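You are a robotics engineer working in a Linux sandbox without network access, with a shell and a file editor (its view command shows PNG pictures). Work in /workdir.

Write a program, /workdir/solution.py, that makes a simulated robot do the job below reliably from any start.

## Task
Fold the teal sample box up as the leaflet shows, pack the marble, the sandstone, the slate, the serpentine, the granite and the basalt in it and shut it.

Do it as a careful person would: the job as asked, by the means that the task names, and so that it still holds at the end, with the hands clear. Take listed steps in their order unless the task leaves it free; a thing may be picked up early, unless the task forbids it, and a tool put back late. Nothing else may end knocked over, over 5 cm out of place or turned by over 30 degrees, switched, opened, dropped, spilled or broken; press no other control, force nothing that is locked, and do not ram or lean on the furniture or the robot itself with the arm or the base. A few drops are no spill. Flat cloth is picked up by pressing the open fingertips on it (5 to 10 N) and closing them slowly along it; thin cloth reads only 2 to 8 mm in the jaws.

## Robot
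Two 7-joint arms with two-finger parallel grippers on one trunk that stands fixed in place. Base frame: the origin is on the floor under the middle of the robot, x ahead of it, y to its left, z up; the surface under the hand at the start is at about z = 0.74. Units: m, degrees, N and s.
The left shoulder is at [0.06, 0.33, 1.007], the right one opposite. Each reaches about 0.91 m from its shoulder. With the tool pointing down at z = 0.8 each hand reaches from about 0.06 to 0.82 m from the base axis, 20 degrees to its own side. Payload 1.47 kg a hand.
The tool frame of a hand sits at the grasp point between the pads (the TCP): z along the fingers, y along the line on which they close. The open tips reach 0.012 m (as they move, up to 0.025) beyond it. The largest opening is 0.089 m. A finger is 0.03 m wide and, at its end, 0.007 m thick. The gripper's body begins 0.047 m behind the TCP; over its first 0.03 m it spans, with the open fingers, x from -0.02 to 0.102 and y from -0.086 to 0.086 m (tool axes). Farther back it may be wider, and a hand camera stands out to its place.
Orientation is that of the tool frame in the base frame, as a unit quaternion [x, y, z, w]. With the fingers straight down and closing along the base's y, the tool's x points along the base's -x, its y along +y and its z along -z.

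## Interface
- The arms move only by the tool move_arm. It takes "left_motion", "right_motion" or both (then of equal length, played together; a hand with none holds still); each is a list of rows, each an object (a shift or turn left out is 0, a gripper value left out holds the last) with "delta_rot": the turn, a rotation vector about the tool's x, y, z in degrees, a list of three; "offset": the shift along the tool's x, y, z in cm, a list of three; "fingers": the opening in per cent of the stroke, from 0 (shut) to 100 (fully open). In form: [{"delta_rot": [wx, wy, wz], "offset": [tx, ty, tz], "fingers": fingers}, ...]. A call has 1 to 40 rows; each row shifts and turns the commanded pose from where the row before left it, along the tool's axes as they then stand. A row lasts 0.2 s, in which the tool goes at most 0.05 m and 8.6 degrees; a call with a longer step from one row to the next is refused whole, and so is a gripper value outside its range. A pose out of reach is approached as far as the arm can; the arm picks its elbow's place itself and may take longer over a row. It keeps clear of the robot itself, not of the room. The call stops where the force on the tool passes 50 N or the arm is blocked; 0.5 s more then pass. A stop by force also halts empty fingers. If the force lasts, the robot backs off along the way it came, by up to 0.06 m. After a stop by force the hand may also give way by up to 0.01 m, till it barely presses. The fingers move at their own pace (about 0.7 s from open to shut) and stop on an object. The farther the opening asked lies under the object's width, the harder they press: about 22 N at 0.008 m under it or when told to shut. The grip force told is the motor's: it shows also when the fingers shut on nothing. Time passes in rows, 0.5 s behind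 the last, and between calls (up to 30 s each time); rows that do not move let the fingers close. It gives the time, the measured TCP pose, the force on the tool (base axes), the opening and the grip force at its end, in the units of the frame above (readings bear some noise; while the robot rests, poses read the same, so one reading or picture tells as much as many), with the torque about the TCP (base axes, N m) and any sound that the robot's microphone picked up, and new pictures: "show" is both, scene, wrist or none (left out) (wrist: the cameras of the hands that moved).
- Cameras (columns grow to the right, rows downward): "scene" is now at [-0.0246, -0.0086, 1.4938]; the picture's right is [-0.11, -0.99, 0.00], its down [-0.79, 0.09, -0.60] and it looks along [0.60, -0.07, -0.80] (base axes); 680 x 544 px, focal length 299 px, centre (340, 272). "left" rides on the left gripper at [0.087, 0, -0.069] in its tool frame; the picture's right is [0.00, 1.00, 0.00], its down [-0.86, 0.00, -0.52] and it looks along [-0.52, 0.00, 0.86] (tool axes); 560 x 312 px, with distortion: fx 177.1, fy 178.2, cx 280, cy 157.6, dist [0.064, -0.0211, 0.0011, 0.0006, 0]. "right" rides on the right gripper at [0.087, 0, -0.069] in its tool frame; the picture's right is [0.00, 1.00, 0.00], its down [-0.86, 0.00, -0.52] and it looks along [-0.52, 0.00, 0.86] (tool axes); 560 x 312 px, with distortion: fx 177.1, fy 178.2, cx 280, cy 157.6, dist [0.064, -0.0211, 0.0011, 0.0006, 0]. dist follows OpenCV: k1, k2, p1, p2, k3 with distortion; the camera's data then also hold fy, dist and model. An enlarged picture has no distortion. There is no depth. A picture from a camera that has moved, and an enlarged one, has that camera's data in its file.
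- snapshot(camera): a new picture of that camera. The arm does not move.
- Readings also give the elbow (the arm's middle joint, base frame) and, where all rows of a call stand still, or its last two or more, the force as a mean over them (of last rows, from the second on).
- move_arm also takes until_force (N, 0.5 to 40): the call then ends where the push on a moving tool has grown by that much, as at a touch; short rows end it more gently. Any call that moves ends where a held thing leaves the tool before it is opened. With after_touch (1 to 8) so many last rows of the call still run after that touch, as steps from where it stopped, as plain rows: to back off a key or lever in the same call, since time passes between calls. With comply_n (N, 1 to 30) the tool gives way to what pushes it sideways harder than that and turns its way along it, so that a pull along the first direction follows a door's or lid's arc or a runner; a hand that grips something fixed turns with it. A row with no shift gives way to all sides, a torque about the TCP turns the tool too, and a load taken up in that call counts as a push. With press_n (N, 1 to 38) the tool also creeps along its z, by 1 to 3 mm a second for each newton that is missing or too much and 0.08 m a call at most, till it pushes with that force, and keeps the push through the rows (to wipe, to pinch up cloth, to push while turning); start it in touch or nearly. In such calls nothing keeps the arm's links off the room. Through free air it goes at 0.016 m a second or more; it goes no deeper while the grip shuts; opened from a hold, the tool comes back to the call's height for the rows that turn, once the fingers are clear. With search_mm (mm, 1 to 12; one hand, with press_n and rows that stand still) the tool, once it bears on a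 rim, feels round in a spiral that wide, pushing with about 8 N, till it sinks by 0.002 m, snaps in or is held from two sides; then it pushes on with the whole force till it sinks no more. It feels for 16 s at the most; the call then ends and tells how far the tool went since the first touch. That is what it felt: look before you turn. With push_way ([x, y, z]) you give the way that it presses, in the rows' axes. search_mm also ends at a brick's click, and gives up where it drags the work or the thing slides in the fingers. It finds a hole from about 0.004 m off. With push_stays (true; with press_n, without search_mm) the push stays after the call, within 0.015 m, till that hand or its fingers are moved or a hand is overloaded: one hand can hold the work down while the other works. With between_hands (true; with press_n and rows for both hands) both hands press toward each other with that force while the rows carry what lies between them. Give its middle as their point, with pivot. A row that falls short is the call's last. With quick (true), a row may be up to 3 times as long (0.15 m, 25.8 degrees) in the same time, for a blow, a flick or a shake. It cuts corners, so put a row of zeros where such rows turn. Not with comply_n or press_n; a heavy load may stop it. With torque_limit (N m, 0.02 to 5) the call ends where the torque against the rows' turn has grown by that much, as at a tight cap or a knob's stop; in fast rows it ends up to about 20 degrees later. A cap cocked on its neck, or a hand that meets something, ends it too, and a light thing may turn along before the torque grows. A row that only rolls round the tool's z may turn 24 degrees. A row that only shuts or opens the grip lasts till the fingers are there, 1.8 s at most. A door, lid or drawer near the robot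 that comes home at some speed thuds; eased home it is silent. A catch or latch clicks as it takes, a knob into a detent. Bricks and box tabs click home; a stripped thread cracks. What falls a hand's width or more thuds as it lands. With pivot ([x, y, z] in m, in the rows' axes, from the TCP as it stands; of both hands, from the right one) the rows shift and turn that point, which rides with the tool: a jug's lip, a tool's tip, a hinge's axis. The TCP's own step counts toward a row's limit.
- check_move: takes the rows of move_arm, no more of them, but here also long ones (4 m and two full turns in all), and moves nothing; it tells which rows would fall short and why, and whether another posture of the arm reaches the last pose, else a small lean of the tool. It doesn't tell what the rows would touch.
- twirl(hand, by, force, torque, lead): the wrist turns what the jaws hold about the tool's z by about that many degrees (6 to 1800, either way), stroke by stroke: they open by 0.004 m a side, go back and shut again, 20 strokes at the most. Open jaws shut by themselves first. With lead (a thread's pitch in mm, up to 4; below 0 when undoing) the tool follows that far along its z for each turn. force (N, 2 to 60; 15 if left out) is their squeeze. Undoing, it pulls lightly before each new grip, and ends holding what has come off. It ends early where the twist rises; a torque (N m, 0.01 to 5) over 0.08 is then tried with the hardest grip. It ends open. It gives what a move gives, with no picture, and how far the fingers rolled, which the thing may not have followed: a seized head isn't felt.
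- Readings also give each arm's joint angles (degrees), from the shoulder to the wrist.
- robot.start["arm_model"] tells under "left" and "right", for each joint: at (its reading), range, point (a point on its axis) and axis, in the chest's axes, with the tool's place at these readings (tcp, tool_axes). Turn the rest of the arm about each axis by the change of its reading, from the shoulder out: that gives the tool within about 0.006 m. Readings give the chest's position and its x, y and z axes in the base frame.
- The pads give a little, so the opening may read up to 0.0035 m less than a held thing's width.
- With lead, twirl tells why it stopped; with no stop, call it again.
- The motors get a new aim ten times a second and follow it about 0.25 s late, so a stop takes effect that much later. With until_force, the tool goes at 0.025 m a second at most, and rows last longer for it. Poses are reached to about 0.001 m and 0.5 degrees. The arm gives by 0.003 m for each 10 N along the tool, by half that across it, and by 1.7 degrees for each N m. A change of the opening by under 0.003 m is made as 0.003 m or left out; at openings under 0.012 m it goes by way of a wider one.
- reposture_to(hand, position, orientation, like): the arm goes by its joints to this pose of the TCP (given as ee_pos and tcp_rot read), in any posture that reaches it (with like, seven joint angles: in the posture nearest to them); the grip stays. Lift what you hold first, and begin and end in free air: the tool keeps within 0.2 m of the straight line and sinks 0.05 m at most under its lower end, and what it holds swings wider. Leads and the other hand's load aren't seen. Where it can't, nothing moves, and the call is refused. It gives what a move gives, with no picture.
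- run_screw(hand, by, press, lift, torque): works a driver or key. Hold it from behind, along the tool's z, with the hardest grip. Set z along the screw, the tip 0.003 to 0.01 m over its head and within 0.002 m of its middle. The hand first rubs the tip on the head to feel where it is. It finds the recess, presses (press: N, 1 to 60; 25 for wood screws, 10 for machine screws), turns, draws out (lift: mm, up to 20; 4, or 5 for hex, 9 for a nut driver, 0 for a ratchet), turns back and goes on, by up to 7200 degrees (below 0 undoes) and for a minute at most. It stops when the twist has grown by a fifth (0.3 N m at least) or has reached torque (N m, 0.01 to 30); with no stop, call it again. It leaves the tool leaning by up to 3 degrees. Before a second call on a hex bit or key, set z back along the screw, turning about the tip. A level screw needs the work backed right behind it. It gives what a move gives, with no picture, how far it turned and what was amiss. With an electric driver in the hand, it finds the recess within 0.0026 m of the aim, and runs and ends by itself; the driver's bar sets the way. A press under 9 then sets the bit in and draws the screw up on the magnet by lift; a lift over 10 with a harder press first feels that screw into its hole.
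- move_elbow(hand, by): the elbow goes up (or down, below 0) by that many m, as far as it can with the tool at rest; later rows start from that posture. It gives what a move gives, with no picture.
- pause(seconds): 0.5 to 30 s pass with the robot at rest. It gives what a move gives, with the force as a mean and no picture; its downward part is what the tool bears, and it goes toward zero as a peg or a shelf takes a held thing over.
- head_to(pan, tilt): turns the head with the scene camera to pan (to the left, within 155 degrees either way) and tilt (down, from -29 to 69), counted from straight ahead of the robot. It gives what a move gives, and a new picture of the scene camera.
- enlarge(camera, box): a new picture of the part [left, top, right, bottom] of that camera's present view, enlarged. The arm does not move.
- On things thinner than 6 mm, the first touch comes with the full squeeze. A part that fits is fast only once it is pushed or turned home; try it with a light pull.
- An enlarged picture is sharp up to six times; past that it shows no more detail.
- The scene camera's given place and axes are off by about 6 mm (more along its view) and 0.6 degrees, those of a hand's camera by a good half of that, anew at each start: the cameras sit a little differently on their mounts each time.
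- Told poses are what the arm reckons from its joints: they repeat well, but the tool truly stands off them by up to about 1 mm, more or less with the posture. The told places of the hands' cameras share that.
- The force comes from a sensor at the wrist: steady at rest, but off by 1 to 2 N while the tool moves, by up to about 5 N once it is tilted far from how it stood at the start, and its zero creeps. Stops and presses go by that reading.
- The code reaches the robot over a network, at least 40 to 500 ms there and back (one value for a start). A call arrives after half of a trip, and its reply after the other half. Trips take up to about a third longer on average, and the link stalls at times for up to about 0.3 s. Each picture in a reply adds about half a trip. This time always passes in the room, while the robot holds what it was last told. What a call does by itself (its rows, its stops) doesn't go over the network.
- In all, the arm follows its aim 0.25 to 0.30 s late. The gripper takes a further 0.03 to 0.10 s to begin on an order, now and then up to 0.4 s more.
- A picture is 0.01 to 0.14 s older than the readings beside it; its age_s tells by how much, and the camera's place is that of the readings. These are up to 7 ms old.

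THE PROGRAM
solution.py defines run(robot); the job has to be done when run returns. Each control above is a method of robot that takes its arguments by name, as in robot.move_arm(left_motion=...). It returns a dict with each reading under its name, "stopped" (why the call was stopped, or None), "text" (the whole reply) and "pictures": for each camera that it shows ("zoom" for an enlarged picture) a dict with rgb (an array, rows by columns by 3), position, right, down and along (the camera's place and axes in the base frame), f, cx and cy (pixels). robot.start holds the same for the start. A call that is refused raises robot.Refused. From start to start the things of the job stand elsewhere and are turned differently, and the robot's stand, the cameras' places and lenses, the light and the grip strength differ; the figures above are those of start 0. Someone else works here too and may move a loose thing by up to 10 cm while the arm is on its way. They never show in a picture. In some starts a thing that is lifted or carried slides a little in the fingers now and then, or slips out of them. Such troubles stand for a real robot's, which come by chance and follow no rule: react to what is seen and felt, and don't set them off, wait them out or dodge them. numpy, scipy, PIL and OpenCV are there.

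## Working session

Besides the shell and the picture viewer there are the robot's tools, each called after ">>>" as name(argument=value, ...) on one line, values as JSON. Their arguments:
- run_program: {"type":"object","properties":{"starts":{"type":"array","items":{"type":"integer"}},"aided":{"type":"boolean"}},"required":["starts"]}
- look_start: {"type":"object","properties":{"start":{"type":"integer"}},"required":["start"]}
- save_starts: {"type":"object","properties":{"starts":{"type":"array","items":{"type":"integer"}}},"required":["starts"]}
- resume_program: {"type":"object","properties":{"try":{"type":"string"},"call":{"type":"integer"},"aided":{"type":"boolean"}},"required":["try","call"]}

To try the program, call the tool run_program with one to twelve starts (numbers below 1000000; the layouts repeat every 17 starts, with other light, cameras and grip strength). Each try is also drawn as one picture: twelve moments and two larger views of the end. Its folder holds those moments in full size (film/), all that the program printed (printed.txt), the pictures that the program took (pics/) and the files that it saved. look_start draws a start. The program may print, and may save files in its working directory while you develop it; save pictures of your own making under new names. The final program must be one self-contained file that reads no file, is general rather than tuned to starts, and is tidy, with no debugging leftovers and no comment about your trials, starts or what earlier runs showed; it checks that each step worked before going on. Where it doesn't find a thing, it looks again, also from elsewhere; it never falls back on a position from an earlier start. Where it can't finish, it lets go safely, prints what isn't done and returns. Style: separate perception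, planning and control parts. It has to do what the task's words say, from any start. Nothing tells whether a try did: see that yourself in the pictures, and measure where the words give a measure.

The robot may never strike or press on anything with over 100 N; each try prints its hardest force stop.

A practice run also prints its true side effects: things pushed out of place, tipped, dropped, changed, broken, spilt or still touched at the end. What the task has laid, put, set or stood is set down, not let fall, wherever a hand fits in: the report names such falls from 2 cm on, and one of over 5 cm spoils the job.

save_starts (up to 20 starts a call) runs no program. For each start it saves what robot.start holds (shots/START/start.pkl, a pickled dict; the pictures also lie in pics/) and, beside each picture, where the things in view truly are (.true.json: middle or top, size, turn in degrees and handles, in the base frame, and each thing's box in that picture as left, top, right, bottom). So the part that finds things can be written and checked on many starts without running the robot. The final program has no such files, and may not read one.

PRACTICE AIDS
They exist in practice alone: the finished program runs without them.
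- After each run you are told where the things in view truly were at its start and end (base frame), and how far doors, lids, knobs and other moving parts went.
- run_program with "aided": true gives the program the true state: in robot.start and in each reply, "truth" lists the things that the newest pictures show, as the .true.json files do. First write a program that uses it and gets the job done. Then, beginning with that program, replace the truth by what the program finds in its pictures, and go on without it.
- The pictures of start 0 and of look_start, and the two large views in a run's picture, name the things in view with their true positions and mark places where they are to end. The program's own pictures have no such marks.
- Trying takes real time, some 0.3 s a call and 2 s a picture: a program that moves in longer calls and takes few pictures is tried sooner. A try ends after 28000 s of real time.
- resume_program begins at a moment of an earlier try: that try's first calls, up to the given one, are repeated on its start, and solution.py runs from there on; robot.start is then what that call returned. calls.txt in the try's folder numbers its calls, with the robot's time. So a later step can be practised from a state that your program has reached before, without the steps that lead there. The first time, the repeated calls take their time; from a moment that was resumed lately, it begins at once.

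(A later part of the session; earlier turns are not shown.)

```bash
cd /workdir; cat src/d_plan.py
```

```text
# ======================================================================================================================
# Planning
# ======================================================================================================================

Pose = namedtuple("Pose", "place axes opening")
Grip = namedtuple("Grip", "effort hand across sense lean width opening")
Slot = namedtuple("Slot", "origin yaw across slide")

ENDS, SIDES = 0, 1
FULL_GAP, FINGER_HALF, FINGER_BACK = 88.8, 15.5, 13.5
SHOULDER, WRIST_BACK, WRIST_OFFSET, ARM_SPAN = np.array([60.0, 330.0, 1007.0]), 247.0, 76.0, 641.0

# The outer four slots are filled with the fingers at the stone's ends, then the middle two with them at its sides.
# The last stone is lowered farther back and slid forward, as there is no room for a finger in front of its slot.
SLOT_GROUPS = ([Slot((u, v, CARD), 90, ENDS, 0) for u in (26, -23) for v in (61, -61)],
               [Slot((-19, 0, CARD), 90, SIDES, 0)], [Slot((29, 0, CARD), 90, SIDES, 9)])

# The room in the box that the tuck flap and the wings leave free: its lowest and its highest u, v and w.
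ROOM = np.array([(-50, -101, 0), (59, 101, 48)])

# Where a side is held to tip the box over either end: u, w and the hand's lean.
PITCH_GRIP = {FRONT: (0, 18, -20), BACK: (30, 36, 55)}


def tip_depth(gap):
    """How far the fingertips reach beyond the TCP at this opening."""
    return np.sqrt(55 ** 2 - (gap / 2 - 9) ** 2) - 29.3


def tool_axes(fingers, camera):
    """The tool's axes, from the way that the fingers point and the side that the camera is on."""
    z = unit(fingers)
    x = unit(camera - (z @ camera) * z)
    return np.column_stack([x, np.cross(z, x), z])


def outward(s, tilt=0):
    """Closing along u, with the camera, and by the tilt the wrist, toward side s."""
    return tool_axes((0, -s * sin(tilt), -cos(tilt)), (0, s, 0))


def leaning(lean):
    """Closing along v, with the camera toward the lid and the wrist leaning toward the front."""
    return tool_axes((sin(lean), 0, -cos(lean)), (1, 0, 0))


def tip_pose(frame, point, axes, gap=0, opening=None, x=0):
    """The pose that has the middle between the fingertips, or their edge at x, at a point of the frame."""
    axes = frame.axes @ axes
    return Pose(frame.point(*point) - axes @ (x, 0, tip_depth(gap)), axes, gap if opening is None else opening)


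def raised(pose, height):
    return pose._replace(place=pose.place + height * UP)


def lifted(pose, level):
    """The pose raised till the fingertips are not under that level."""
    return raised(pose, max(0, level - pose.place[2] - tip_depth(0) * pose.axes[2, 2]))


def park_pose(s):
    return Pose(np.array([360.0, s * 470.0, 1000.0]), leaning(0), 0)


def between(first, second, share):
    twist = Rotation.from_matrix(first.axes.T @ second.axes).as_rotvec()
    return Pose(first.place + share * (second.place - first.place),
                first.axes @ Rotation.from_rotvec(share * twist).as_matrix(), second.opening)


def by_stroke(strokes):
    """From each hand's strokes, the hands' paths for each stroke."""
    return [dict(zip(strokes, paths)) for paths in zip(*strokes.values())]


def strain(s, pose):
    """How near the pose lies to the arm's limits, which are at 1."""
    camera, fingers = pose.axes[:, 0], pose.axes[:, 2]
    arm = pose.place - WRIST_BACK * fingers - SHOULDER * (1, s, 1)
    across = arm - (arm @ fingers) * fingers
    span = np.hypot(np.linalg.norm(across) - WRIST_OFFSET, arm @ fingers)
    roll = np.degrees(np.arccos(np.clip(min(unit(across) @ camera, 0.9 * camera[0]), -1, 1)))
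    return max(1 - (ARM_SPAN - span) / 90, (roll - 100) / 70, (300 - span) / 100, 0)


def clearance(poses, gap, points, held=None):
    """The least distance from the points to the hand, and to the stone that it holds, at these poses."""
    half, tip = gap / 2, tip_depth(gap)
    body = max(52, half + 42)
    blocks = [(-FINGER_HALF, half, tip - 40, FINGER_HALF, half + 7, tip), (-8, half, tip - 40, 8, half + FINGER_BACK, tip - 8),
              (-FINGER_HALF, 0, tip - 52, FINGER_HALF, half + 20, tip - 40), (-FINGER_HALF, 0, -47, FINGER_HALF, body, tip - 52),
              (-20, 0, -150, 30, body, -47), (30, 0, -101, 106, 25, -66), (-57, 0, -123, -20, 35, -83), (-50, 0, -260, 50, 50, -123)]
    if held:
        blocks.append((-held / 2, 0, tip - 14, held / 2, half, tip + 6))
    low, high = np.split(np.array(blocks)[:, None], 2, axis=2)
    least = 100.0
    for pose in poses:
        local = (points - pose.place) @ pose.axes
        local[:, 1] = np.abs(local[:, 1])
        local = local[np.all((local > (-160, -1, -360)) & (local < (210, 190, 130)), axis=1)]
        outside = np.maximum(low - local, local - high)
        distances = np.linalg.norm(np.maximum(outside, 0), axis=2) + np.minimum(outside.max(2), 0)
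        least = distances.min(initial=least)
    return least


def awkwardness(s, poses, gap, points, room=10):
    """The strain of the poses, and more for each mm by which the hand has less than that room."""
    return max(strain(s, pose) for pose in poses) + 0.25 * max(0, room - clearance(poses, gap, points))


def card_points(box):
    """Points all over the panels other than the floor."""
    grid = np.mgrid[-176:284:7, -161:162:7].reshape(2, -1).T
    flat = np.vstack([grid, MODEL.points])
    owner = np.r_[MODEL.panel_at(grid), MODEL.owner]
    flat, owner = flat[owner > 0], owner[owner > 0]
    axes, shifts = (part[owner] for part in box.placements())
    return np.einsum("nij,nj->ni", axes, np.column_stack([flat, np.full(len(flat), CARD / 2)])) + shifts


def stone_points(stones):
    grid = np.mgrid[-0.5:0.5:9j, -0.5:0.5:7j, 0.4:1:2j].reshape(3, -1).T
    return np.vstack([np.zeros((0, 3))] + [stone.origin + (grid * stone.size) @ stone.axes.T for stone in stones])


def floor_corners(box):
    return box.corners(["floor"])


def slide_path(box, place, grip):
    """Takes a hand that holds the box along with it to another place."""
    path = []
    for share in np.linspace(0, 1, 9):
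        swing = turn(UP, share * (place.yaw - box.yaw))
        middle = box.origin + share * (place.origin - box.origin)
        path.append(Pose(middle + swing @ (grip.place - box.origin), swing @ grip.axes, grip.opening))
    return path


def calibration_poses(box, s):
    """Three poses out of which a hand's camera sees the whole flat blank, each from another side."""
    middle = Frame(box.point(50, 0, 0), 0)
    return [Pose(middle.point(*place), axes, FULL_GAP) for place, axes in (
        ((-30, s * 70, 240), outward(s)), ((-20, s * 120, 220), tool_axes((0, -s * sin(25), -cos(25)), (1, 0, 0))),
        ((-90, 0, 240), tool_axes((sin(15), 0, -cos(15)), (0, -s, 0))))]


# ---- Sides and ears --------------------------------------------------------------------------------------------------

def floor_hold(box, s, u, w):
    return tip_pose(box, (u, s * 45, w), outward(s, 12))


def side_finger(box, s, u, v, w):
    """The shut fingers with their narrow face toward the side, their inner edge at v."""
    return tip_pose(box, (u, s * v, w), outward(s), x=-FINGER_HALF)


def side_place(box, s, points):
    """Where along the side the finger has the most room beside the card's edge."""
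    return max(range(-50, 51, 10),
               key=lambda u: min(clearance([side_finger(box, s, u, SIDE_EDGE + 5, 0)], 0, points), 10) - abs(u) / 50)


def edge_arc(box, s, u, edge, table):
    """The way of the side's edge as it starts to rise."""
    heights = [0.7, 1.4, 2.1, 2.8, 3.6, 4.6, 6, *np.arange(8, 29, 2.6)]
    return [side_finger(box, s, u, edge - 50 + np.sqrt(50 ** 2 - w * w), table + w) for w in heights]


def side_strokes(box, s, u, table, top):
    """From under the lifted edge to upright, on to the top angle, and back."""
    hinge = SIDE_HINGE

    def against(angle, radius):
        return side_finger(box, s, u, hinge + radius * cos(angle) + 1.5 * sin(angle),
                           table + 1.5 + radius * sin(angle) - 1.5 * cos(angle))

    up = [side_finger(box, s, u, hinge + 55, table + 1.5)] + [
        side_finger(box, s, u, hinge + 51 * cos(angle) + 1.5 * sin(angle), table + 1.5 + 48 * (sin(angle) - sin(14)))
        for angle in range(14, 91, 4)]
    over = [against(angle, 40) for angle in np.linspace(100, top, 12)]
    back = [against(angle, 41) for angle in np.linspace(top - 10, 90, 7)] + [side_finger(box, s, u, 140, 42)]
    return up, over, back


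def side_grip(box, s, u, w, lean):
    """Over the side wall, astride it, and closing on it."""
    def at(v, rise, gap):
        return tip_pose(box, (u, s * v, w + rise), leaning(lean), gap)

    return at(116, 70 - w, 44), at(116, 0, 44), [at(113.5, 0, 24), at(SIDE_HINGE, 0, 12)] + [at(SIDE_HINGE, 0, 0)] * 2


def ear_strokes(box, s, end, pinch):
    """Down beside the ear, round with it till it lies along the side, pinching the two together, and away."""
    def at(inward, along, gap, w=8, swing=90):
        middle = (EAR_HINGE[end] - end * along, s * (SIDE_HINGE - inward), w) + gap / 2 * np.array(
            [-end * cos(swing), s * sin(swing), 0])
        return tip_pose(box, middle, turn(UP, end * s * (90 - swing)) @ leaning(0), gap)

    def pushing(angle, w=8):
        swing = np.clip(angle + 10, 10, 90)
        inward = 45 * sin(angle) - 1.5 * cos(angle) - 7 * sin(swing) - FINGER_HALF * cos(swing)
        along = -45 * cos(angle) - 1.5 * sin(angle) + 7 * cos(swing) - FINGER_HALF * sin(swing)
        return at(inward, along, np.interp(angle, (50, 85), (0, 54)), w, swing)

    rest = min(box.folds[f"{HAND[s]} {END[end]} ear"], -13)
    down = [pushing(rest - 14, w) for w in (70, 22)]
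    sweep = [pushing(rest - 6, 20)] + [pushing(angle) for angle in np.linspace(rest - 3, 90, 14)]
    sweep += [at(42, -6, 56), at(39, 5, 52), at(35, 14, 42), at(28, 21, 32)]
    squeeze = [at(21, 26, 22.5)] + [at(pinch - 1.5, 30, pinch)] * 2
    away = [at(28, 21, 36), at(39, 5, 54), at(42, -15, 56), at(42, -25, 56), at(42, -25, 56, 85)]
    return down, sweep, squeeze, away


# ---- Front and back wall ---------------------------------------------------------------------------------------------

def pitch_path(box, s, end, top):
    """Tips the box, held by a side, up over one end's hinge, so that the table bends that crease."""
    hinge, grip = box.point(end * WALL_HINGE, 0, CARD / 2), side_grip(box, s, *PITCH_GRIP[end])[2][-1]
    path = []
    for angle in np.linspace(0, top, int(top / 5) + 1):
        tilt = turn(box.axes[:, 1], end * angle)
        path.append(Pose(hinge + tilt @ (grip.place - hinge) + min(1, angle / 10) * UP, tilt @ grip.axes, grip.opening))
    return path


def path_strain(s, path):
    return max(strain(s, pose) for pose in path)


def place_within_reach(box, table):
    """The box drawn toward the robot, over the ground that its front flap has left, as far as its back needs."""
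    def cost(place):
        ears = max(path_strain(s, ear_strokes(place, s, BACK, 18)[0]) for s in HAND)
        pitch = min(path_strain(s, pitch_path(place, s, BACK, 95)) for s in HAND)
        return max(ears, pitch, 0.6)

    places = [box.but(box.point(-pull, 0, 0)) for pull in range(15, 131, 5)]
    return min([box] + [place for place in places if table.margin(floor_corners(place)).min() > 12], key=cost)


def roll_strokes(box, s):
    """Down before the front flap, up with it till it stands, and over its top till the inner wall hangs inside."""
    outline = np.array([(7, 0), (-7, 0), (FINGER_BACK, 8), (-FINGER_BACK, 8)])

    def at(u, w):
        return tip_pose(box, (u, s * 30, w), outward(s, 15), x=FINGER_HALF)

    def pushing(angle):
        top = min(90, angle - min(12, angle / 2))
        radius, normal = 30 + 6 * min(1, angle / 90), np.array([-cos(angle), sin(angle)])
        touch = np.array([-WALL_HINGE + 7.5 * sin(top) + radius * sin(angle), 52 + 7.5 * cos(top) + radius * cos(angle)])
        return at(*(touch + normal * (1.5 + np.max(outline @ -normal)) - (2 * np.clip((angle - 50) / 40, 0, 1), 0)))

    rest = min(box.folds["front wall"], 30)
    up = [at(-WALL_HINGE - FINGER_BACK - 107 * cos(angle) - 1.5 * sin(angle), max(107 * sin(angle) - 23, 5))
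          for angle in np.linspace(rest, 88, 17)]
    down = [at(-192, 70), at(-192, max(107 * sin(rest) - 23, 5))]
    return down, up, [pushing(angle) for angle in range(5, 161, 5)], [at(-30, 14), at(-24, 7)]


def pinch_strokes(box, s):
    """Astride the doubled front wall, squeezing its foot with a little rocking, off it again and onto its top."""
    def at(u, w, gap, opening=None, lean=0):
        return tip_pose(box, (u, s * 78, w), tool_axes((sin(lean), 0, -cos(lean)), (0, s, 0)), gap, opening)

    down = [at(-51, 80, 52), at(-51, 15, 52), at(-50, 6, 52)]
    squeeze = [at(-52, 6, 36)] * 3 + [at(-55, 6, 24, 22)] * 4 + [at(-58, 6, 18, 0)] * 6 + [at(-59, 6, 16, 0)] * 6
    rock = [at(-59, 7, 16, 0, 5)] * 6 + [at(-59, 7.5, 16, 0, 8)] * 4 + [at(-59, 6, 16, 0)] * 6
    off = [at(-62.5, 7, 12)] * 3 + [at(-62.5, 7, 20)] * 3
    onto = [at(-62.5, 65, 20)] + [at(-60, 65, 0)] * 3 + [at(-60, 57, 0)]
    return down, squeeze, rock, off, onto


# ---- Stones ----------------------------------------------------------------------------------------------------------

def stone_pose(stone, grip, w, opening=None):
    """The grip on the stone, with the fingertips w above its foot. A leaning hand reaches farther."""
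    camera = grip.sense * np.array((0, 1, 0) if grip.across == ENDS else (1, 0, 0))
    tips = w * UP + sin(grip.lean) * (12 * camera + 13 * UP)
    axes = tool_axes(sin(grip.lean) * camera - cos(grip.lean) * UP, camera)
    return tip_pose(stone, tips, axes, grip.width, opening or grip.opening)


def best_grip(stone, hands, ways, leans, points):
    """The easiest grip on the stone with one of these hands, across one of these ways, at one of these leans."""
    def rated(grip):
        poses = [stone_pose(stone, grip, w) for w in (6, 30, 60, 170)]
        effort = awkwardness(grip.hand, poses, grip.opening, points, 4)
        return grip._replace(effort=effort + (grip.width + 16 - grip.opening) / 40 + grip.lean / 100)

    return min(rated(Grip(0, s, across, sense, lean, stone.size[across], stone.size[across] + spare))
               for s, across, sense, lean, spare in itertools.product(hands, ways, (1, -1), leans, (16, 9)))


def fits_in(stone):
    """Whether a stone, given in the box frame, is inside the box and out of the lid's way."""
    points = stone_points([stone])
    return bool(np.all((points > ROOM[0]) & (points < ROOM[1])))


def free_slots(size, packed):
    """The next slots with room for a stone and the fingers; failing the usual ones, those on top of packed stones."""
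    def free(slot):
        stone = Stone(np.add(slot.origin, (slot.slide, 0, 0)), slot.yaw, size)
        pose = stone_pose(stone, Grip(0, LEFT, slot.across, 1, 0, size[slot.across], 0), 6)
        room = clearance([pose], size[slot.across], stone_points(packed), size[1 - slot.across])
        return room > 0.5 and fits_in(stone.but(slot.origin, slot.yaw))

    tops = [Slot(stone.origin + (stone.size[2] + 1) * UP, stone.yaw, ENDS, 0) for stone in packed]
    for group in (*SLOT_GROUPS, tops):
        if any(map(free, group)):
            return list(filter(free, group))
    raise Trouble("there is no room left in the box")


def plan_packing(stone, box, slots, points):
    """The easiest grip and slot for the stone, with how it is to lie there; None if all are too hard."""
    options = []
    for s, slot, half_turn in itertools.product(HAND, slots, (0, 180)):
        grip = best_grip(stone, [s], [slot.across], [0], points)
        goal = stone.but(slot.origin, slot.yaw + half_turn).put_in(box)
        effort = max(grip.effort, strain(s, stone_pose(goal, grip, 6)))
        crossings = int(s * slot.origin[1] < 0) + int(s * box.local(stone.origin)[1] < 0)
        if effort < 0.95:
            options.append((effort + 0.3 * crossings - slot.origin[0] / 1000, len(options), (grip, goal, slot.slide)))
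    return min(options)[2] if options else None


def peering_pose(place, points):
    """The hand and the pose that most easily have the camera look down on a place; None if it is out of reach."""
    options = []
    for s, height, camera in itertools.product(HAND, (110, 170), np.array([(1, 0, 0), (0, 1, 0), (0, -1, 0)])):
        pose = Pose(place + height * UP - 35 * camera, tool_axes(-UP, camera), FULL_GAP)
        effort = awkwardness(s, [pose, raised(pose, 50)], FULL_GAP, points)
        if effort < 1:
            options.append((effort + height / 200, len(options), (s, pose)))
    return min(options)[2] if options else None


def carry_path(s, start, end, box, width, length, points):
    """The lowest way on which the held stone and the hand keep clear, round the lid if need be."""
    first, last = box.local(start.place), box.local(end.place)
    wide = np.sign(first[1]) * max(250, abs(first[1]))
    headings = [np.degrees(np.arctan2(pose.axes[1, 0], pose.axes[0, 0])) for pose in (start, end)]
    options = []
    for rise, via in itertools.product((30, 64, 90, 130, 170), ([], [(last[0], wide)], [(first[0], wide), (last[0], wide)])):
        corners = np.array([first[:2], *via, last[:2]])
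        run = np.r_[0, np.cumsum(np.linalg.norm(np.diff(corners, axis=0), axis=1))]
        count = int(max(run[-1] / 30, abs(headings[1] - headings[0]) / 8)) + 2
        path = [Pose(box.point(*(np.interp(share * run[-1], run, axis) for axis in corners.T), first[2] + rise),
                     turn(UP, min(1, share / 0.8) * (headings[1] - headings[0])) @ start.axes, start.opening)
                for share in np.linspace(0, 1, count)]
        lack = max(0, 8 - clearance(path, width, points, length))
        options.append((lack + 50 * max(0, max(strain(s, pose) for pose in path) - 1), len(options), path))
        if options[-1][0] == 0:
            break
    return min(options)[2]


def free_spot(stone, s, box, table, others):
    """The place on the table, within the hand's easy reach, where the stone is least in anything's way."""
    shifts = np.mgrid[-300:301:20, -300:301:20, 0:1].reshape(3, -1).T
    places = np.array([*stone.origin[:2], table.height]) + shifts
    taken = np.vstack([card_points(box), box.origin, stone_points(others)])
    room = np.minimum(KDTree(taken[:, :2]).query(places[:, :2])[0], table.margin(places) + 10)
    crowding = np.maximum(0, 80 - room) + 0.2 * np.maximum(0, 275 - s * box.local(places)[:, 1])
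    for index in np.argsort(crowding + np.linalg.norm(shifts, axis=1) / 100):
        if room[index] > 48 and strain(s, Pose(places[index] + 30 * UP, leaning(0), 0)) < 0.3:
            return stone.but(places[index], stone.yaw)
    raise Trouble("there is no free place on the table")


# ---- Lid -------------------------------------------------------------------------------------------------------------

def on_lid(wall, lid, along, off=0):
    """(u, w) of a point of the lid, along it from its hinge and off it to the inside; both slopes from the table."""
    return np.array([WALL_HINGE + WALL * cos(wall) + along * cos(lid) - off * sin(lid),
                     CARD / 2 + WALL * sin(wall) + along * sin(lid) + off * cos(lid)])


def slope(box):
    """The mean slope of the open back wall and lid."""
    return box.folds["back wall"] + 0.7 * box.folds["lid"]


def wing_strokes(box, s, top):
    """Down behind the wing, up with it till the lid stands, gripping it, folding it in, and letting go."""
    axes = tool_axes((0, -s * sin(20), -cos(20)), (0, -s, 0))
    hinge = on_lid(88, 90, 80)

    def behind(angle, gap, back=0, rise=0):
        u, w = on_lid(angle, angle, 107)
        return tip_pose(box, (u + 1.5 + back - gap / 2, s * 137, w - np.interp(angle, (40, 88), (20, 27)) + rise), axes, gap)

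    def holding(angle, gap=3, opening=0, rise=0):
        swing = turn(UP, s * angle)
        return tip_pose(box, (hinge[0], s * WING_HINGE, hinge[1] + rise) + swing @ (0, s * 30, 0), swing @ axes, gap, opening)

    down = [behind(slope(box), 64, 14, 50), behind(slope(box), 64, 14)]
    up = [behind(angle, np.interp(angle, (40, 88), (64, 24))) for angle in np.linspace(slope(box), 88, 10)]
    grip = [holding(0, 10, 10)] + [holding(0)] * 3
    fold = [holding(angle) for angle in np.linspace(0, top, 16)]
    away = [holding(angle) for angle in np.linspace(top, 62, 7)] + [holding(62, 3, 22)] * 3 + [holding(62, 22, 22, 85)]
    return down, up, grip, fold, away


def tuck_strokes(box, s, top):
    """Down behind the tuck flap, up with it, gripping it, folding it in, and letting go."""
    def axes(lean):
        return tool_axes((sin(lean), 0, -cos(lean)), (0, -s, 0))

    def behind(angle, gap, back=0, rise=0):
        u, w = on_lid(angle, angle, 164)
        lean = np.interp(angle, (45, 65), (10, 0))
        tip = (u + 1.5 + back, s * 20, w - np.interp(angle, (45, 65), (15, 20)) + rise)
        return tip_pose(box, tip - gap / 2 * np.array([cos(lean), 0, sin(lean)]), axes(lean), gap)

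    def holding(angle, lean, gap=3, opening=0, radius=16):
        u, w = on_lid(angle, angle, LID - 2)
        return tip_pose(box, (u - radius * sin(lean), s * 20, w + radius * cos(lean)), axes(lean), gap, opening)

    down = [behind(slope(box), 80, 20, 45), behind(slope(box), 80, 20)]
    up = [behind(angle, np.interp(angle, (45, 65), (80, 30))) for angle in np.linspace(slope(box), 65, 5)]
    grip = [holding(65, 0, 16, 16, 20), holding(65, 0, 6, 6)] + [holding(65, 0)] * 3
    fold = [holding(65 - 15 * share, (top - 40) * share) for share in np.linspace(0, 1, 14)]
    away = [holding(50, lean) for lean in np.linspace(top - 40, 28, 7)] + [holding(50, 28, 3, 26)] * 3
    return down, up, grip, fold, away + [holding(50, 28, 26, 26, 100)]


def lid_corner(box, s, point, lean, wing, back=0, arm=28):
    """Open fingers astride the lid's side edge: one behind the lid, the other holding the wing folded so far."""
    tilt = turn((0, -1, 0), lean)
    on_top = np.array([WING_HINGE - arm, -1.5 - back])
    on_wing = np.array([WING_HINGE + arm * cos(wing) + 1.5 * sin(wing), arm * sin(wing) - 1.5 * cos(wing)])
    across = unit(on_wing - on_top)
    out = np.array([across[1], -across[0]])

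    def in_box(flat):
        return tilt @ (-flat[1], s * flat[0], 0)

    middle = (point[0], 0, point[1]) + in_box((on_top + on_wing) / 2 + FINGER_HALF * out)
    return tip_pose(box, middle, tool_axes(tilt @ -UP, in_box(out)), np.linalg.norm(on_wing - on_top))


def guide_strokes(box, s):
    """Down behind the lid's corner, up with it, forward till the wing is inside the side wall, and letting go."""
    def behind(angle, back=0, rise=0):
        point = on_lid(angle, angle, LID) + (0, rise - np.interp(angle, (45, 90), (18, 40)))
        return lid_corner(box, s, point, np.interp(angle, (45, 75), (12, 0)), 25, back, 32)

    def guiding(lid, wing, back=0):
        return lid_corner(box, s, on_lid(90, lid, np.interp(lid, (115, 150), (80, 76))), min(lid - 90, 28), wing, back)

    down = [behind(slope(box), 18, 55), behind(slope(box), 18)]
    up = [behind(angle) for angle in np.linspace(slope(box), 90, 10)]
    forward = [guiding(90, wing) for wing in (40, 55, 70, 85, 96)]
    forward += [guiding(lid, np.interp(lid, (135, 145), (96, 94))) for lid in range(93, 157, 3)]
    return down, up, forward, [guiding(156, 60), guiding(146, 60, 2), guiding(136, 60, 6), guiding(122, 60, 30)]


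def backstop(box, s):
    """Shut fingers down behind the back wall, and up to it."""
    axes = tool_axes((0, -s * sin(40), -cos(40)), (1, 0, 0))
    return [tip_pose(box, point, axes) for point in ((105, s * 20, 150), (105, s * 10, 25), (85, s * 10, 25))]


def tongs(box, s, front, back):
    """The open fingertips at two points (u, w) a little to side s of the middle."""
    way = unit(back - front)
    u, w = (front + back) / 2
    return tip_pose(box, (u, s * 10, w), tool_axes((way[1], 0, -way[0]), (0, s, 0)), np.linalg.norm(back - front))


def shut_strokes(box, s):
    """Astride the lid's front edge, folding the flap under and lowering it behind the front wall, and pressing home."""
    def astride(gape, flap, rise=0):
        on_flap = on_lid(90, 180 - gape, LID + 23 * cos(flap) + 1.5 * sin(flap), 23 * sin(flap) - 1.5 * cos(flap))
        return tongs(box, s, on_flap + (0, rise), on_lid(90, 180 - gape, 90, -1.5) + (0, rise))

    def pressing(gape, gap, lean):
        on_top = on_lid(90, 180 - gape, 90, -1.5)
        return tongs(box, s, on_top - gap * np.array([cos(lean), sin(lean)]), on_top)

    gape, flap = box.gape(), min(box.folds["tuck flap"], 66) - 3
    press = [pressing(*state) for state in ((14, 48, 14), (12, 58, 8), (8, 62, 4), (3, 62, 0), (-0.7, 62, 0))]
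    if gape < 19:
        return [raised(press[-1], 90), raised(press[-1], 8 + 2 * gape)], press[-1:]
    fold = [astride(gape + (26 - gape) * share ** 2, flap + (110 - flap) * share) for share in np.linspace(0.1, 1, 7)]
    fold += [astride(angle, 110) for angle in (23, 20, 17, 15)]
    return [astride(gape, flap, 60), astride(gape, flap, 8)], fold + press


def lid_view_pose(box, s):
    return tip_pose(box, (0, s * 150, 110), outward(s, 35), FULL_GAP)


def closing_place(box, table):
    """Where on the table both hands can best work the lid, clear of the leaflet."""
    leaflet = table.leaflet_points()

    def cost(place):
        there = Box([*place, box.origin[2]], 0, {"back wall": 38})
        reaches = [(s, wing_strokes(there, s, 90)[0] + guide_strokes(there, s)[0]) for s in HAND]
        reaches.append((RIGHT, tuck_strokes(there, RIGHT, 90)[0]))
        effort = max(awkwardness(s, poses, 80, leaflet, 25) for s, poses in reaches)
        overhang = max(0, 24 - table.margin(floor_corners(there)).min())
        return max(effort, 0.6) + overhang / 20 + np.linalg.norm(np.subtract(place, (480, -30))) / 500

    return box.but([*min(itertools.product(range(460, 541, 10), range(-90, 31, 15)), key=cost), box.origin[2]], 0)
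```

```bash
cd /workdir; cat src/e_control.py
```

```text
# ======================================================================================================================
# Control
# ======================================================================================================================


class Arms:
    """Moves the hands through poses, and remembers the way that they came so that they can back out along it."""

    POSTURE = [5, -25, -10, 130, -5, 70, -15]

    def __init__(self, robot):
        self.robot = robot
        self.reading = robot.start
        self.aim = {s: self.pose(s)._replace(opening=None) for s in HAND}
        self.parked = set()
        self.trail = []
        self.clicks = 0

    def pose(self, s):
        return Pose(np.array(self.reading[HAND[s] + "_ee_pos"]) * 1000,
                    Rotation.from_quat(self.reading[HAND[s] + "_tcp_rot"]).as_matrix(), self.gap(s))

    def gap(self, s):
        return self.reading[HAND[s] + "_finger_gap"] * 1000

    def force(self, s):
        return np.array(self.reading[HAND[s] + "_contact_force"])

    def tip(self, s, frame, x=0):
        pose = self.pose(s)
        return frame.local(pose.place + pose.axes @ (x, 0, tip_depth(pose.opening)))

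    def resync(self, s):
        self.aim[s] = self.pose(s)._replace(opening=self.aim[s].opening)

    def call(self, control, **arguments):
        try:
            self.reading = getattr(self.robot, control)(**arguments)
        except self.robot.Refused as refusal:
            raise Trouble(f"the robot refused: {refusal}") from None
        self.clicks += sum(line.count("click") for line in self.reading["text"].splitlines() if "heard" in line)

    def wait(self, seconds):
        self.call("pause", seconds=seconds)

    def legs(self, paths, step, twist):
        """Cuts the hands' paths into common legs of at most one row each."""
        legs, now = [], {s: self.aim[s] for s in paths}
        for goals in (dict(zip(paths, poses)) for poses in zip(*paths.values())):
            count = max(1, *(int(np.ceil(max(np.linalg.norm(goal.place - now[s].place) / step,
                                             angle_between(now[s].axes, goal.axes) / twist) - 1e-6))
                             for s, goal in goals.items()))
            legs += [{s: between(now[s], goal, k / count) for s, goal in goals.items()} for k in range(1, count + 1)]
            now = goals
        return legs

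    def rows(self, s, poses):
        rows = []
        for last, pose in zip([self.aim[s]] + poses, poses):
            rows.append({"offset": ((pose.place - last.place) @ last.axes / 10).tolist(),
                         "delta_rot": Rotation.from_matrix(last.axes.T @ pose.axes).as_rotvec(degrees=True).tolist()})
            if pose.opening != last.opening:
                rows[-1]["fingers"] = float(np.clip(pose.opening / FULL_GAP * 100, 0, 100))
        return rows

    def play(self, legs, **options):
        """Plays legs in one call. Tells how many of them ran, why it stopped, and by how many mm a pose fell short."""
        before = {s: self.aim[s]._replace(opening=self.rest_opening(s)) for s in legs[0]}
        motions = {HAND[s] + "_motion": self.rows(s, [leg[s] for leg in legs]) for s in before}
        self.call("move_arm", **motions, **options)
        stopped = self.reading["stopped"] or ""
        missed = re.findall(r"row (\d+):[^)]*short by ([\d.]+) m", self.reading["text"])
        done = min([len(legs)] + [int(row) for row in re.findall(r"row (\d+)", stopped)[:1] + [row for row, _ in missed]])
        self.trail += ([before] + legs)[:done]
        self.aim.update(legs[done - 1])
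        if stopped or missed or "press_n" in options:
            for s in before:
                self.resync(s)
        return done, stopped, max((1000 * float(lack) + 0.1 for _, lack in missed), default=0)

    def move_together(self, paths, step=45, twist=8, holding=False, slack=8, **options):
        """Plays the hands' paths, of equal length, together. Tells whether a touch that was asked for ended them."""
        self.parked -= set(paths)
        legs, hitches = self.legs(paths, step, twist), 0
        while legs:
            done, stopped, short = self.play(legs[:40], **options)
            if "as was asked" in stopped:
                return True
            lost = "held thing left" in stopped
            if lost and holding:
                self.trail = []
            if stopped and (holding or not lost):
                for s in paths:
                    self.aim[s] = self.aim[s]._replace(opening=None)
                raise Trouble(stopped)
            hitches += bool(stopped or short)
            if short > slack or hitches > 12:
                raise Trouble("a pose lies out of reach")
            rest = legs[done - bool(stopped):]
            legs = self.legs({s: [leg[s] for leg in rest] for s in paths}, step, twist)
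        return False

    def move(self, s, path, step=45, twist=8, **options):
        return self.move_together({s: path}, step, twist, **options)

    def press(self, s, newtons, way, path, **options):
        """Follows the path while pushing that way (base axes)."""
        self.move(s, path, press_n=newtons, push_way=(way @ self.pose(s).axes).tolist(), **options)

    def bear(self, s, newtons, way, rows=8):
        """Pushes that way on the spot, and keeps the push till the hand moves again."""
        self.press(s, newtons, way, [self.aim[s]] * rows, push_stays=True)

    def open(self, s, gap):
        self.move(s, [self.aim[s]._replace(opening=gap)] * 3)

    def rise(self, s, level):
        """Straight up till the fingertips are at that level; ends any push."""
        self.resync(s)
        self.move(s, [lifted(self.aim[s], level)])
        self.resync(s)

    def approach(self, poses, level):
        """Brings the hands over these poses, not lower than the level, and down to them."""
        self.move_together({s: [lifted(pose, level), pose] for s, pose in poses.items()})

    def descend(self, paths):
        """Goes slowly where nothing should be in the way, and no farther if something is."""
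        if self.move_together(paths, 5, until_force=10):
            raise Trouble("the fingers came down on something")

    def pinch(self, paths, widest):
        """Plays paths that end with the fingers shut on card."""
        self.move_together(paths, 4)
        if any(self.gap(s) > 5 for s in paths):
            self.wait(1.5)
        if not all(1.2 < self.gap(s) < widest for s in paths):
            raise Trouble("the card is not in the fingers")

    def back_out(self):
        """Goes back the way that the hands came, which also undoes their grips."""
        trail, self.trail = self.trail[::-1], []
        for _, legs in itertools.groupby(trail, key=sorted):
            legs = list(legs)
            with suppress(Trouble):
                self.move_together({s: [leg[s] for leg in legs] for s in legs[0]}, slack=np.inf)

    def park(self, level):
        """Lifts the hands to the level and takes them out of the scene camera's view of the work."""
        for s in set(HAND) - self.parked:
            with suppress(Trouble):
                self.move(s, [lifted(self.aim[s], level)._replace(opening=self.rest_opening(s))], slack=np.inf)
        for s in set(HAND) - self.parked:
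            with suppress(Trouble):
                self.move(s, [lifted(park_pose(s), level)], slack=np.inf)
            self.reposture(s)
        self.trail = []

    def rest_opening(self, s):
        return self.gap(s) if self.aim[s].opening is None else self.aim[s].opening

    def reposture(self, s):
        pose = park_pose(s)
        self.call("reposture_to", hand=HAND[s], position=(pose.place / 1000).tolist(),
                  orientation=Rotation.from_matrix(pose.axes).as_quat().tolist(), like=self.POSTURE)
        self.aim[s] = pose._replace(opening=self.aim[s].opening)
        self.parked.add(s)
```

```bash
cd /workdir; cat src/f_job.py
```

```text
# ======================================================================================================================
# The job
# ======================================================================================================================


class Job:
    """Each step begins and ends with the hands parked and a look at the box, and is repeated till it has worked."""

    def __init__(self, robot):
        self.arms, self.eyes = Arms(robot), Eyes(robot)
        self.box = self.table = None
        self.loose, self.packed, self.scene_before = {}, {}, {}
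        self.goal = "finding the box and the stones"
        self.level = TABLE_Z + 200

    def do(self):
        self.survey()
        for s in (RIGHT, LEFT):
            ears = {f"{HAND[s]} {end} ear": (-13, -35, 5) for end in END.values()}
            self.achieve_fold([HAND[s] + " side"], 84, 80, self.fold_side, s, also=ears)
        for s in (LEFT, RIGHT):
            self.achieve_fold([HAND[s] + " front ear"], 93, 84, self.fold_ear, s, FRONT)
        self.achieve_fold(["front wall"], 25, 19, self.crease_front_wall)
        self.achieve("locking the front wall", lambda: self.arms.clicks and self.box.folds["front wall"] > 85, self.roll_front_wall,
                     {"front wall": (89.5, 10, 95), "wall top": (85.5, 0, 95), "inner wall": (93.5, 0, 110)})
        self.achieve_place("bringing the back of the box within reach", place_within_reach(self.box, self.table))
        for s in (LEFT, RIGHT):
            self.achieve_fold([HAND[s] + " back ear"], 93, 84, self.fold_ear, s, BACK)
        self.clear_the_lid()
        self.achieve_fold(["back wall"], 39, 30, self.crease_back_wall)
        self.pack_stones()
        self.achieve_place("setting the box straight", closing_place(self.box, self.table))
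        self.achieve_fold(["left wing", "right wing"], 61, 45, self.fold_wings, also={"back wall": (45, 25, 70)})
        self.achieve_fold(["tuck flap"], 65, 50, self.fold_tuck_flap, also={"back wall": (45, 25, 70)})
        self.achieve("lowering the wings into the box", lambda: self.box.gape() < 50, self.guide_wings,
                     {"back wall": (88.5, 30, 92), "lid": (53, 0, 90), "left wing": (87, 40, 95), "right wing": (87, 40, 95)})
        self.achieve("shutting the lid", self.lid_is_shut, self.shut_lid,
                     {"back wall": (89.8, 80, 92), "lid": (89.5, 30, 96), "tuck flap": (90.5, 50, 100),
                      "left wing": (88, 40, 95), "right wing": (88, 40, 95)})

    def give_up(self, trouble):
        """Lets go, takes the hands away and tells what is not done."""
        with suppress(Trouble):
            self.arms.back_out()
            self.arms.park(self.level)
        missing = [name for name in STONES if name not in self.packed]
        print(f"Not done: {self.goal} ({trouble}). Not packed: {', '.join(missing) or 'none'}. The box is not shut.")

    # ---- Trying and checking -----------------------------------------------------------------------------------------

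    def achieve(self, goal, reached, act, folds, tries=4):
        """Acts till the goal is reached. Folds gives, for the panels that it moves, the fold expected and its range."""
        self.goal = goal
        for attempt in range(tries):
            if reached():
                return
            self.level = self.box.corners()[:, 2].max() + 30
            expected = self.box.but(folds={name: fold[0] for name, fold in folds.items()})
            guesses = [expected, self.box]
            try:
                act(attempt)
            except Trouble as trouble:
                print(f"While {goal}: {trouble}")
                self.arms.back_out()
                guesses.reverse()
            self.level = max(self.level, expected.corners()[:, 2].max() + 30, self.box.origin[2] + 100)
            self.arms.park(self.level)
            self.look([guess.but(self.box.origin, self.box.yaw) for guess in guesses], {name: fold[1:] for name, fold in folds.items()})
            self.look_for_stones()
        if not reached():
            raise Trouble(f"{tries} tries failed")

    def achieve_fold(self, names, expected, least, act, *arguments, also=None):
        self.achieve("folding the " + " and the ".join(names), lambda: all(self.box.folds[name] > least for name in names),
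                     lambda attempt: act(attempt, *arguments),
                     dict.fromkeys(names, (expected, -30, expected + 25)) | (also or {}))

    def achieve_place(self, goal, place):
        self.achieve(goal, lambda: np.linalg.norm(self.box.origin - place.origin) < 10 and abs(self.box.yaw - place.yaw) < 3,
                     lambda _: self.slide_box(place), {})

    def look(self, guesses, moved):
        self.box = self.eyes.look_at(guesses, moved)

    def look_for_stones(self):
        names = [name for name in STONES if name not in self.packed]
        if names:
            self.loose.update(self.eyes.find_stones(names, self.table, self.box))

    def approach(self, poses):
        """Brings the hands to just short of the box and makes sure that it still stands where it did."""
        self.arms.approach(poses, max(self.level, self.box.origin[2] + 100))
        self.check_box()

    def check_box(self):
        if self.eyes.box_has_moved(self.box):
            raise Trouble("the box has moved")

    def known_stones(self, leaving_out=None):
        return ([stone for name, stone in self.loose.items() if name != leaving_out]
                + [stone.put_in(self.box) for stone in self.packed.values()])

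    def obstacles(self, leaving_out=None):
        return np.vstack([self.table.leaflet_points(), stone_points(self.known_stones(leaving_out))])

    def survey(self):
        """Finds the blank, learns the cameras' mounts on it, and finds the table and the stones."""
        for s in HAND:
            self.arms.reposture(s)
        for _ in range(3):
            box = self.eyes.find_blank()
            views = [self.eyes.last_look]
            for s in HAND:
                for pose in calibration_poses(box, s):
                    self.arms.move(s, [pose])
                    views.append(self.eyes.snapshot(HAND[s]))
                if s == RIGHT:
                    height = self.feel_table(box)
                self.arms.park(self.level)
            if not self.eyes.box_has_moved(box):
                break
        else:
            raise Trouble("the box keeps moving")
        self.box, self.eyes.mounts = calibrate(box.but([*box.origin[:2], height]), views, 0.1)
        self.table = TableMap(self.eyes.snapshot("scene"), self.box)
        self.look([self.box], {})
        self.look_for_stones()

    def feel_table(self, box):
        """The table's height, from a light touch on the flat blank's floor."""
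        self.arms.move(RIGHT, [tip_pose(box, (0, 0, w), leaning(0)) for w in (120, 25)])
        if not self.arms.move(RIGHT, [tip_pose(box, (0, 0, -15), leaning(0))], 2, until_force=3):
            raise Trouble("the finger did not reach the box")
        return box.origin[2] + self.arms.tip(RIGHT, box)[2] - CARD + 0.4

    # ---- Holding and moving the box ----------------------------------------------------------------------------------

    def grip_sides(self, hands, u, w, lean, other=None):
        """Grips the side walls of these hands, and tells their poses. The other hand may come along to a pose."""
        grips = {s: side_grip(self.box, s, u, w, lean) for s in hands}
        self.make_room([grip[1] for grip in grips.values()])
        self.approach({s: grip[0] for s, grip in grips.items()} | (other or {}))
        self.arms.descend({s: [grip[1]] for s, grip in grips.items()})
        self.arms.pinch({s: grip[2] for s, grip in grips.items()}, 6)
        return {s: grip[2][-1] for s, grip in grips.items()}

    def let_go(self, hands):
        self.arms.move_together({s: [self.arms.aim[s]._replace(opening=18)] * 3 for s in hands})
        self.arms.trail = []

    def slide_box(self, place):
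        box, grips = self.box, self.grip_sides(HAND, 0, 32, 0)
        self.arms.move_together({s: slide_path(box, place, grip) for s, grip in grips.items()}, 12, 3, holding=True)
        self.box = box.but(place.origin, place.yaw)
        self.let_go(HAND)

    # ---- Folding -----------------------------------------------------------------------------------------------------

    def fold_side(self, attempt, s):
        """One hand holds the floor down; the other lifts the side by its edge and bends it far over."""
        arms, box = self.arms, self.box
        u = side_place(box, s, self.obstacles())
        self.make_room([side_finger(box, s, u, SIDE_EDGE + 5, 0)])
        self.approach({-s: floor_hold(box, -s, u, 60), s: side_finger(box, s, u, SIDE_EDGE + 5, 60)})
        arms.descend({-s: [floor_hold(box, -s, u, 9)], s: [side_finger(box, s, u, SIDE_EDGE + 5, 9)]})
        arms.bear(-s, 22, -UP)
        relieved = arms.aim[-s]._replace(place=arms.aim[-s].place + arms.force(-s) * (0.5, 0.5, 0))
        arms.press(-s, 22, -UP, [between(arms.aim[-s], relieved, min(1, k / 5)) for k in range(1, 8)], push_stays=True)
        arms.move(s, [side_finger(box, s, u, SIDE_EDGE + 5, 4)], 4)
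        if not arms.move(s, [side_finger(box, s, u, SIDE_EDGE + 5, -5)], 2, until_force=3):
            raise Trouble("the finger did not reach the table")
        table = arms.tip(s, box)[2]
        for newtons in (14, 17, 17, 17):
            if box.folds[HAND[s] + " side"] > 45 or self.lift_edge(s, u, table, newtons):
                break
        up, over, back = side_strokes(box, s, u, table, 155 + 3 * attempt)
        arms.move(s, up, 6)
        arms.move(s, over, 4)
        arms.wait(5 + 2 * attempt)
        arms.move(s, back, 8)
        arms.trail = []
        arms.rise(-s, box.origin[2] + 100)

    def lift_edge(self, s, u, table, newtons):
        """Pushes on the cut edge and carries it up by friction. Tells whether the side now stands off the table."""
        arms, box = self.arms, self.box
        inward = -s * box.axes[:, 1]
        arms.move(s, [side_finger(box, s, u, SIDE_EDGE + v, table + w) for v, w in ((5, 4), (2, -0.3))], 3)
        arms.bear(s, newtons, inward, 7)
        edge = s * arms.tip(s, box, -FINGER_HALF)[1]
        if edge > SIDE_EDGE - 5:
            arms.aim[s] = side_finger(box, s, u, edge, table)
            arms.press(s, newtons, inward, edge_arc(box, s, u, edge, table))
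        carried = arms.force(s) @ inward < -4
        arms.aim[s] = arms.aim[s]._replace(place=arms.aim[s].place + 4 * inward)
        arms.move(s, [side_finger(box, s, u, SIDE_EDGE + 8, arms.tip(s, box)[2])], 5)
        arms.resync(s)
        return carried

    def fold_ear(self, attempt, s, end):
        down, sweep, squeeze, away = ear_strokes(self.box, s, end, 18 - 2 * attempt)
        self.make_room(down + sweep)
        self.grip_sides([-s], 0, 22, 0, {s: down[0]})
        self.arms.descend({s: down[1:]})
        self.arms.move(s, sweep, 5)
        self.arms.move(s, squeeze, 3)
        self.arms.wait(2.5 + attempt)
        self.arms.move(s, away, 10)
        self.let_go([-s])

    def pitch(self, end, top, seconds):
        """Creases a wall against the table, with the hand that does it most easily and as far as that reaches."""
        points = self.obstacles()
        s = min(HAND, key=lambda hand: awkwardness(hand, pitch_path(self.box, hand, end, top), 0, points))
        path = list(itertools.takewhile(lambda pose: strain(s, pose) < 0.97, pitch_path(self.box, s, end, top)))
        self.grip_sides([s], *PITCH_GRIP[end])
        self.arms.move(s, path, 20, 5, holding=True)
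        self.arms.wait(seconds)
        self.arms.move(s, path[::-1], 20, 5, holding=True)
        self.let_go([s])

    def crease_front_wall(self, attempt):
        self.pitch(FRONT, 56 + 4 * attempt, 0.5 + attempt)

    def crease_back_wall(self, attempt):
        self.pitch(BACK, 95, 3 + 2 * attempt)

    def roll_front_wall(self, attempt):
        """One hand rolls the flap over the ears while the other holds the box; that one then seats the tabs."""
        arms, box = self.arms, self.box
        s = min(HAND, key=lambda hand: max(strain(hand, pose) for stroke in roll_strokes(box, hand) for pose in stroke))
        down, up, over, low = roll_strokes(box, s)
        self.make_room(down)
        self.grip_sides([-s], 38, 18, 0, {s: down[0]})
        arms.descend({s: down[1:]})
        arms.move(s, up, 8)
        arms.move(s, over, 4)
        arms.move(s, low, 3)
        arms.bear(s, 22, -UP)
        self.let_go([-s])
        arms.rise(-s, box.origin[2] + 85)
        for _ in range(3):
            if arms.clicks < TABS:
                self.seat_tabs(-s)
        arms.rise(s, box.origin[2] + 100)

    def seat_tabs(self, s):
        arms = self.arms
        down, squeeze, rock, off, onto = pinch_strokes(self.box, s)
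        arms.move(s, down[:1])
        arms.descend({s: down[1:]})
        arms.move(s, squeeze, 3)
        arms.move(s, rock, 3, 2)
        if arms.gap(s) > 12.5:
            arms.move(s, rock, 3, 2)
        arms.move(s, off, 3)
        arms.move(s, onto, 20)
        for newtons, rows in ((8, 6), (24, 14)):
            arms.bear(s, newtons, -UP, rows)
        arms.rise(s, self.box.origin[2] + 85)
        arms.trail = []

    # ---- Packing -----------------------------------------------------------------------------------------------------

    def pack_stones(self):
        """Packs the stones in their order. One that cannot be got at waits till the others are out of its way."""
        def achieve_packing(name):
            self.achieve(f"packing the {name}", lambda: name in self.packed, lambda _: self.pack(name), {}, 5)

        for name in STONES:
            with suppress(Trouble):
                achieve_packing(name)
        for name in STONES:
            achieve_packing(name)

    def clear_the_lid(self):
        """Sets aside the stones that the raised lid would keep the hands from."""
        lid = card_points(self.box.but(folds={"back wall": 40}))
        for name, slot in zip(STONES, itertools.chain(*SLOT_GROUPS)):
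            def reachable():
                return name not in self.loose or best_grip(self.loose[name], HAND, [slot.across], [0], lid).effort < 0.9

            self.achieve(f"setting the {name} aside", reachable, lambda _: self.set_aside(name), {})

    def make_room(self, poses):
        """Sets aside the stones that lie where a hand has to go."""
        for name, stone in list(self.loose.items()):
            if min(clearance([pose], pose.opening, stone_points([stone])) for pose in poses) < 2:
                self.set_aside(name)
                self.arms.park(self.level)

    def set_aside(self, name):
        stone, points = self.loose[name], np.vstack([self.obstacles(name), card_points(self.box)])
        grip = best_grip(stone, HAND, (ENDS, SIDES), (0, 20, 35), points)
        self.transfer(name, grip, free_spot(stone, grip.hand, self.box, self.table, self.known_stones(name)), 0, points)

    def pack(self, name):
        if name not in self.loose:
            self.search_for(name)
        if name in self.packed:
            return
        stone, points = self.loose[name], np.vstack([self.obstacles(name), card_points(self.box)])
        plan = plan_packing(stone, self.box, free_slots(stone.size, list(self.packed.values())), points)
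        if plan:
            self.transfer(name, *plan, points)
        else:
            self.set_aside(name)

    def note(self, name, stone):
        """Keeps in mind where a stone lies: packed in the box, or loose."""
        if self.arms.clicks and fits_in(stone.seen_from(self.box)):
            self.packed[name] = stone.seen_from(self.box)
        else:
            self.loose[name] = stone

    def search_for(self, name):
        """Looks with the hands' cameras where the scene has changed, and where the box hides the table."""
        points = np.vstack([self.obstacles(), card_points(self.box)])
        now = self.eyes.snapshot("scene")
        changed = changed_places(self.scene_before.get(name, now), now, self.table)
        hidden = [self.box.point(u, v, 0) for u, v in ((-25, 0), (190, -170), (190, 170), (330, 0))]
        for place in changed + hidden:
            found = peering_pose(place, points)
            if found:
                s, pose = found
                self.arms.approach({s: pose}, self.level)
                stone = spot_stray(self.eyes.snapshot(HAND[s]), place, self.table, self.box, self.known_stones())
                self.arms.park(self.level)
                if stone:
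                    self.note(name, stone)
                    return
        raise Trouble("it is not to be seen")

    def transfer(self, name, grip, goal, slide, points):
        """Picks the stone up, sets it down at the goal, and notes how it lies there."""
        self.scene_before[name] = self.eyes.snapshot("scene")
        self.pick_up(self.loose.pop(name), grip)
        self.set_down(goal, grip, slide, points)
        placed = self.eyes.check_stone(grip.hand, goal)
        if placed is None:
            raise Trouble("it does not lie where it was put")
        self.note(name, placed)

    def pick_up(self, stone, grip):
        arms, s = self.arms, grip.hand
        arms.approach({s: stone_pose(stone, grip, stone.size[2] + 25)}, self.level)
        stone = self.eyes.check_stone(s, stone)
        if stone is None:
            raise Trouble("it is no longer where it was seen")
        arms.descend({s: [stone_pose(stone, grip, w) for w in (stone.size[2] + 12, 6)]})
        arms.open(s, grip.width - 12)
        self.check_grip(s, grip.width)

    def set_down(self, goal, grip, slide, points):
        """Carries the held stone over the goal, lowers it till it touches, and lets go."""
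        arms, s = self.arms, grip.hand

        def over_goal(w, back=0):
            pose = stone_pose(goal, grip, w, grip.width - 12)
            return pose._replace(place=pose.place + back * self.box.axes[:, 0])

        path = carry_path(s, arms.aim[s], over_goal(6, slide), self.box, grip.width, goal.size[1 - grip.across], points)
        arms.move(s, path[:1], 20, holding=True)
        arms.move(s, path[1:], 35, holding=True)
        self.check_box()
        self.check_grip(s, grip.width)
        if arms.move(s, [over_goal(14, slide)], 5, holding=True, until_force=6):
            if arms.pose(s).place[2] > over_goal(20).place[2]:
                raise Trouble("it came down on something")
        else:
            if slide:
                arms.move(s, [over_goal(9, slide), over_goal(9)], 3, holding=True)
            arms.move(s, [over_goal(2)], 2, holding=True, until_force=4)
        arms.open(s, grip.width + 3.5)
        arms.trail = []
        arms.move(s, [raised(arms.aim[s], 25)], 10)
        arms.move(s, [stone_pose(goal, grip, goal.size[2] + 38)], 20)

    def check_grip(self, s, width):
        if self.arms.gap(s) < width - 5:
            self.arms.open(s, width + 9)
            self.arms.trail = []
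        if abs(self.arms.gap(s) - width) > 5:
            raise Trouble("the stone is not in the fingers")

    # ---- Shutting ----------------------------------------------------------------------------------------------------

    def crease_flaps(self, strokes, seconds):
        """Raises the lid by its flaps, grips them and bends them over."""
        down, up, grip, fold, away = by_stroke(strokes)
        self.approach({s: path[0] for s, path in down.items()})
        self.arms.descend(down)
        self.arms.move_together(up, 12)
        self.arms.pinch(grip, 10)
        self.arms.move_together(fold)
        self.arms.wait(seconds)
        self.arms.move_together(away)

    def fold_wings(self, attempt):
        self.crease_flaps({s: wing_strokes(self.box, s, 108) for s in HAND}, 3 + 2 * attempt)

    def fold_tuck_flap(self, attempt):
        self.crease_flaps({RIGHT: tuck_strokes(self.box, RIGHT, 118)}, 3 + 2 * attempt)

    def guide_wings(self, attempt):
        """Both hands hold the wings in while they lower the lid, till the wings are between the side walls."""
        down, up, forward, away = by_stroke({s: guide_strokes(self.box, s) for s in HAND})
        self.approach({s: path[0] for s, path in down.items()})
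        self.arms.descend(down)
        self.arms.move_together(up, 15)
        self.arms.move_together(forward, 8)
        self.arms.wait(3 + 2 * attempt)
        self.arms.move_together(away, 8)

    def shut_lid(self, _):
        """One hand backs the box while the other tucks the flap in and presses the lid down."""
        arms, stop = self.arms, backstop(self.box, LEFT)
        down, press = shut_strokes(self.box, RIGHT)
        self.approach({LEFT: stop[0]})
        arms.descend({LEFT: stop[1:2]})
        arms.move(LEFT, stop[2:], 5)
        arms.approach({RIGHT: down[0]}, self.level)
        arms.descend({RIGHT: down[1:]})
        arms.move(RIGHT, press, 4, 4)
        arms.wait(2)
        arms.rise(RIGHT, self.level)
        arms.move(LEFT, stop[1::-1], 20)

    def lid_is_shut(self):
        self.arms.approach({RIGHT: lid_view_pose(self.box, RIGHT)}, self.level)
        self.box = self.eyes.look_at_lid(RIGHT, self.box)
        self.arms.park(self.level)
        return self.box.gape() < 4 and self.eyes.flaps_are_in(self.box)


def run(robot):
    job = Job(robot)
    try:
        job.do()
    except Trouble as trouble:
        job.give_up(trouble)
```

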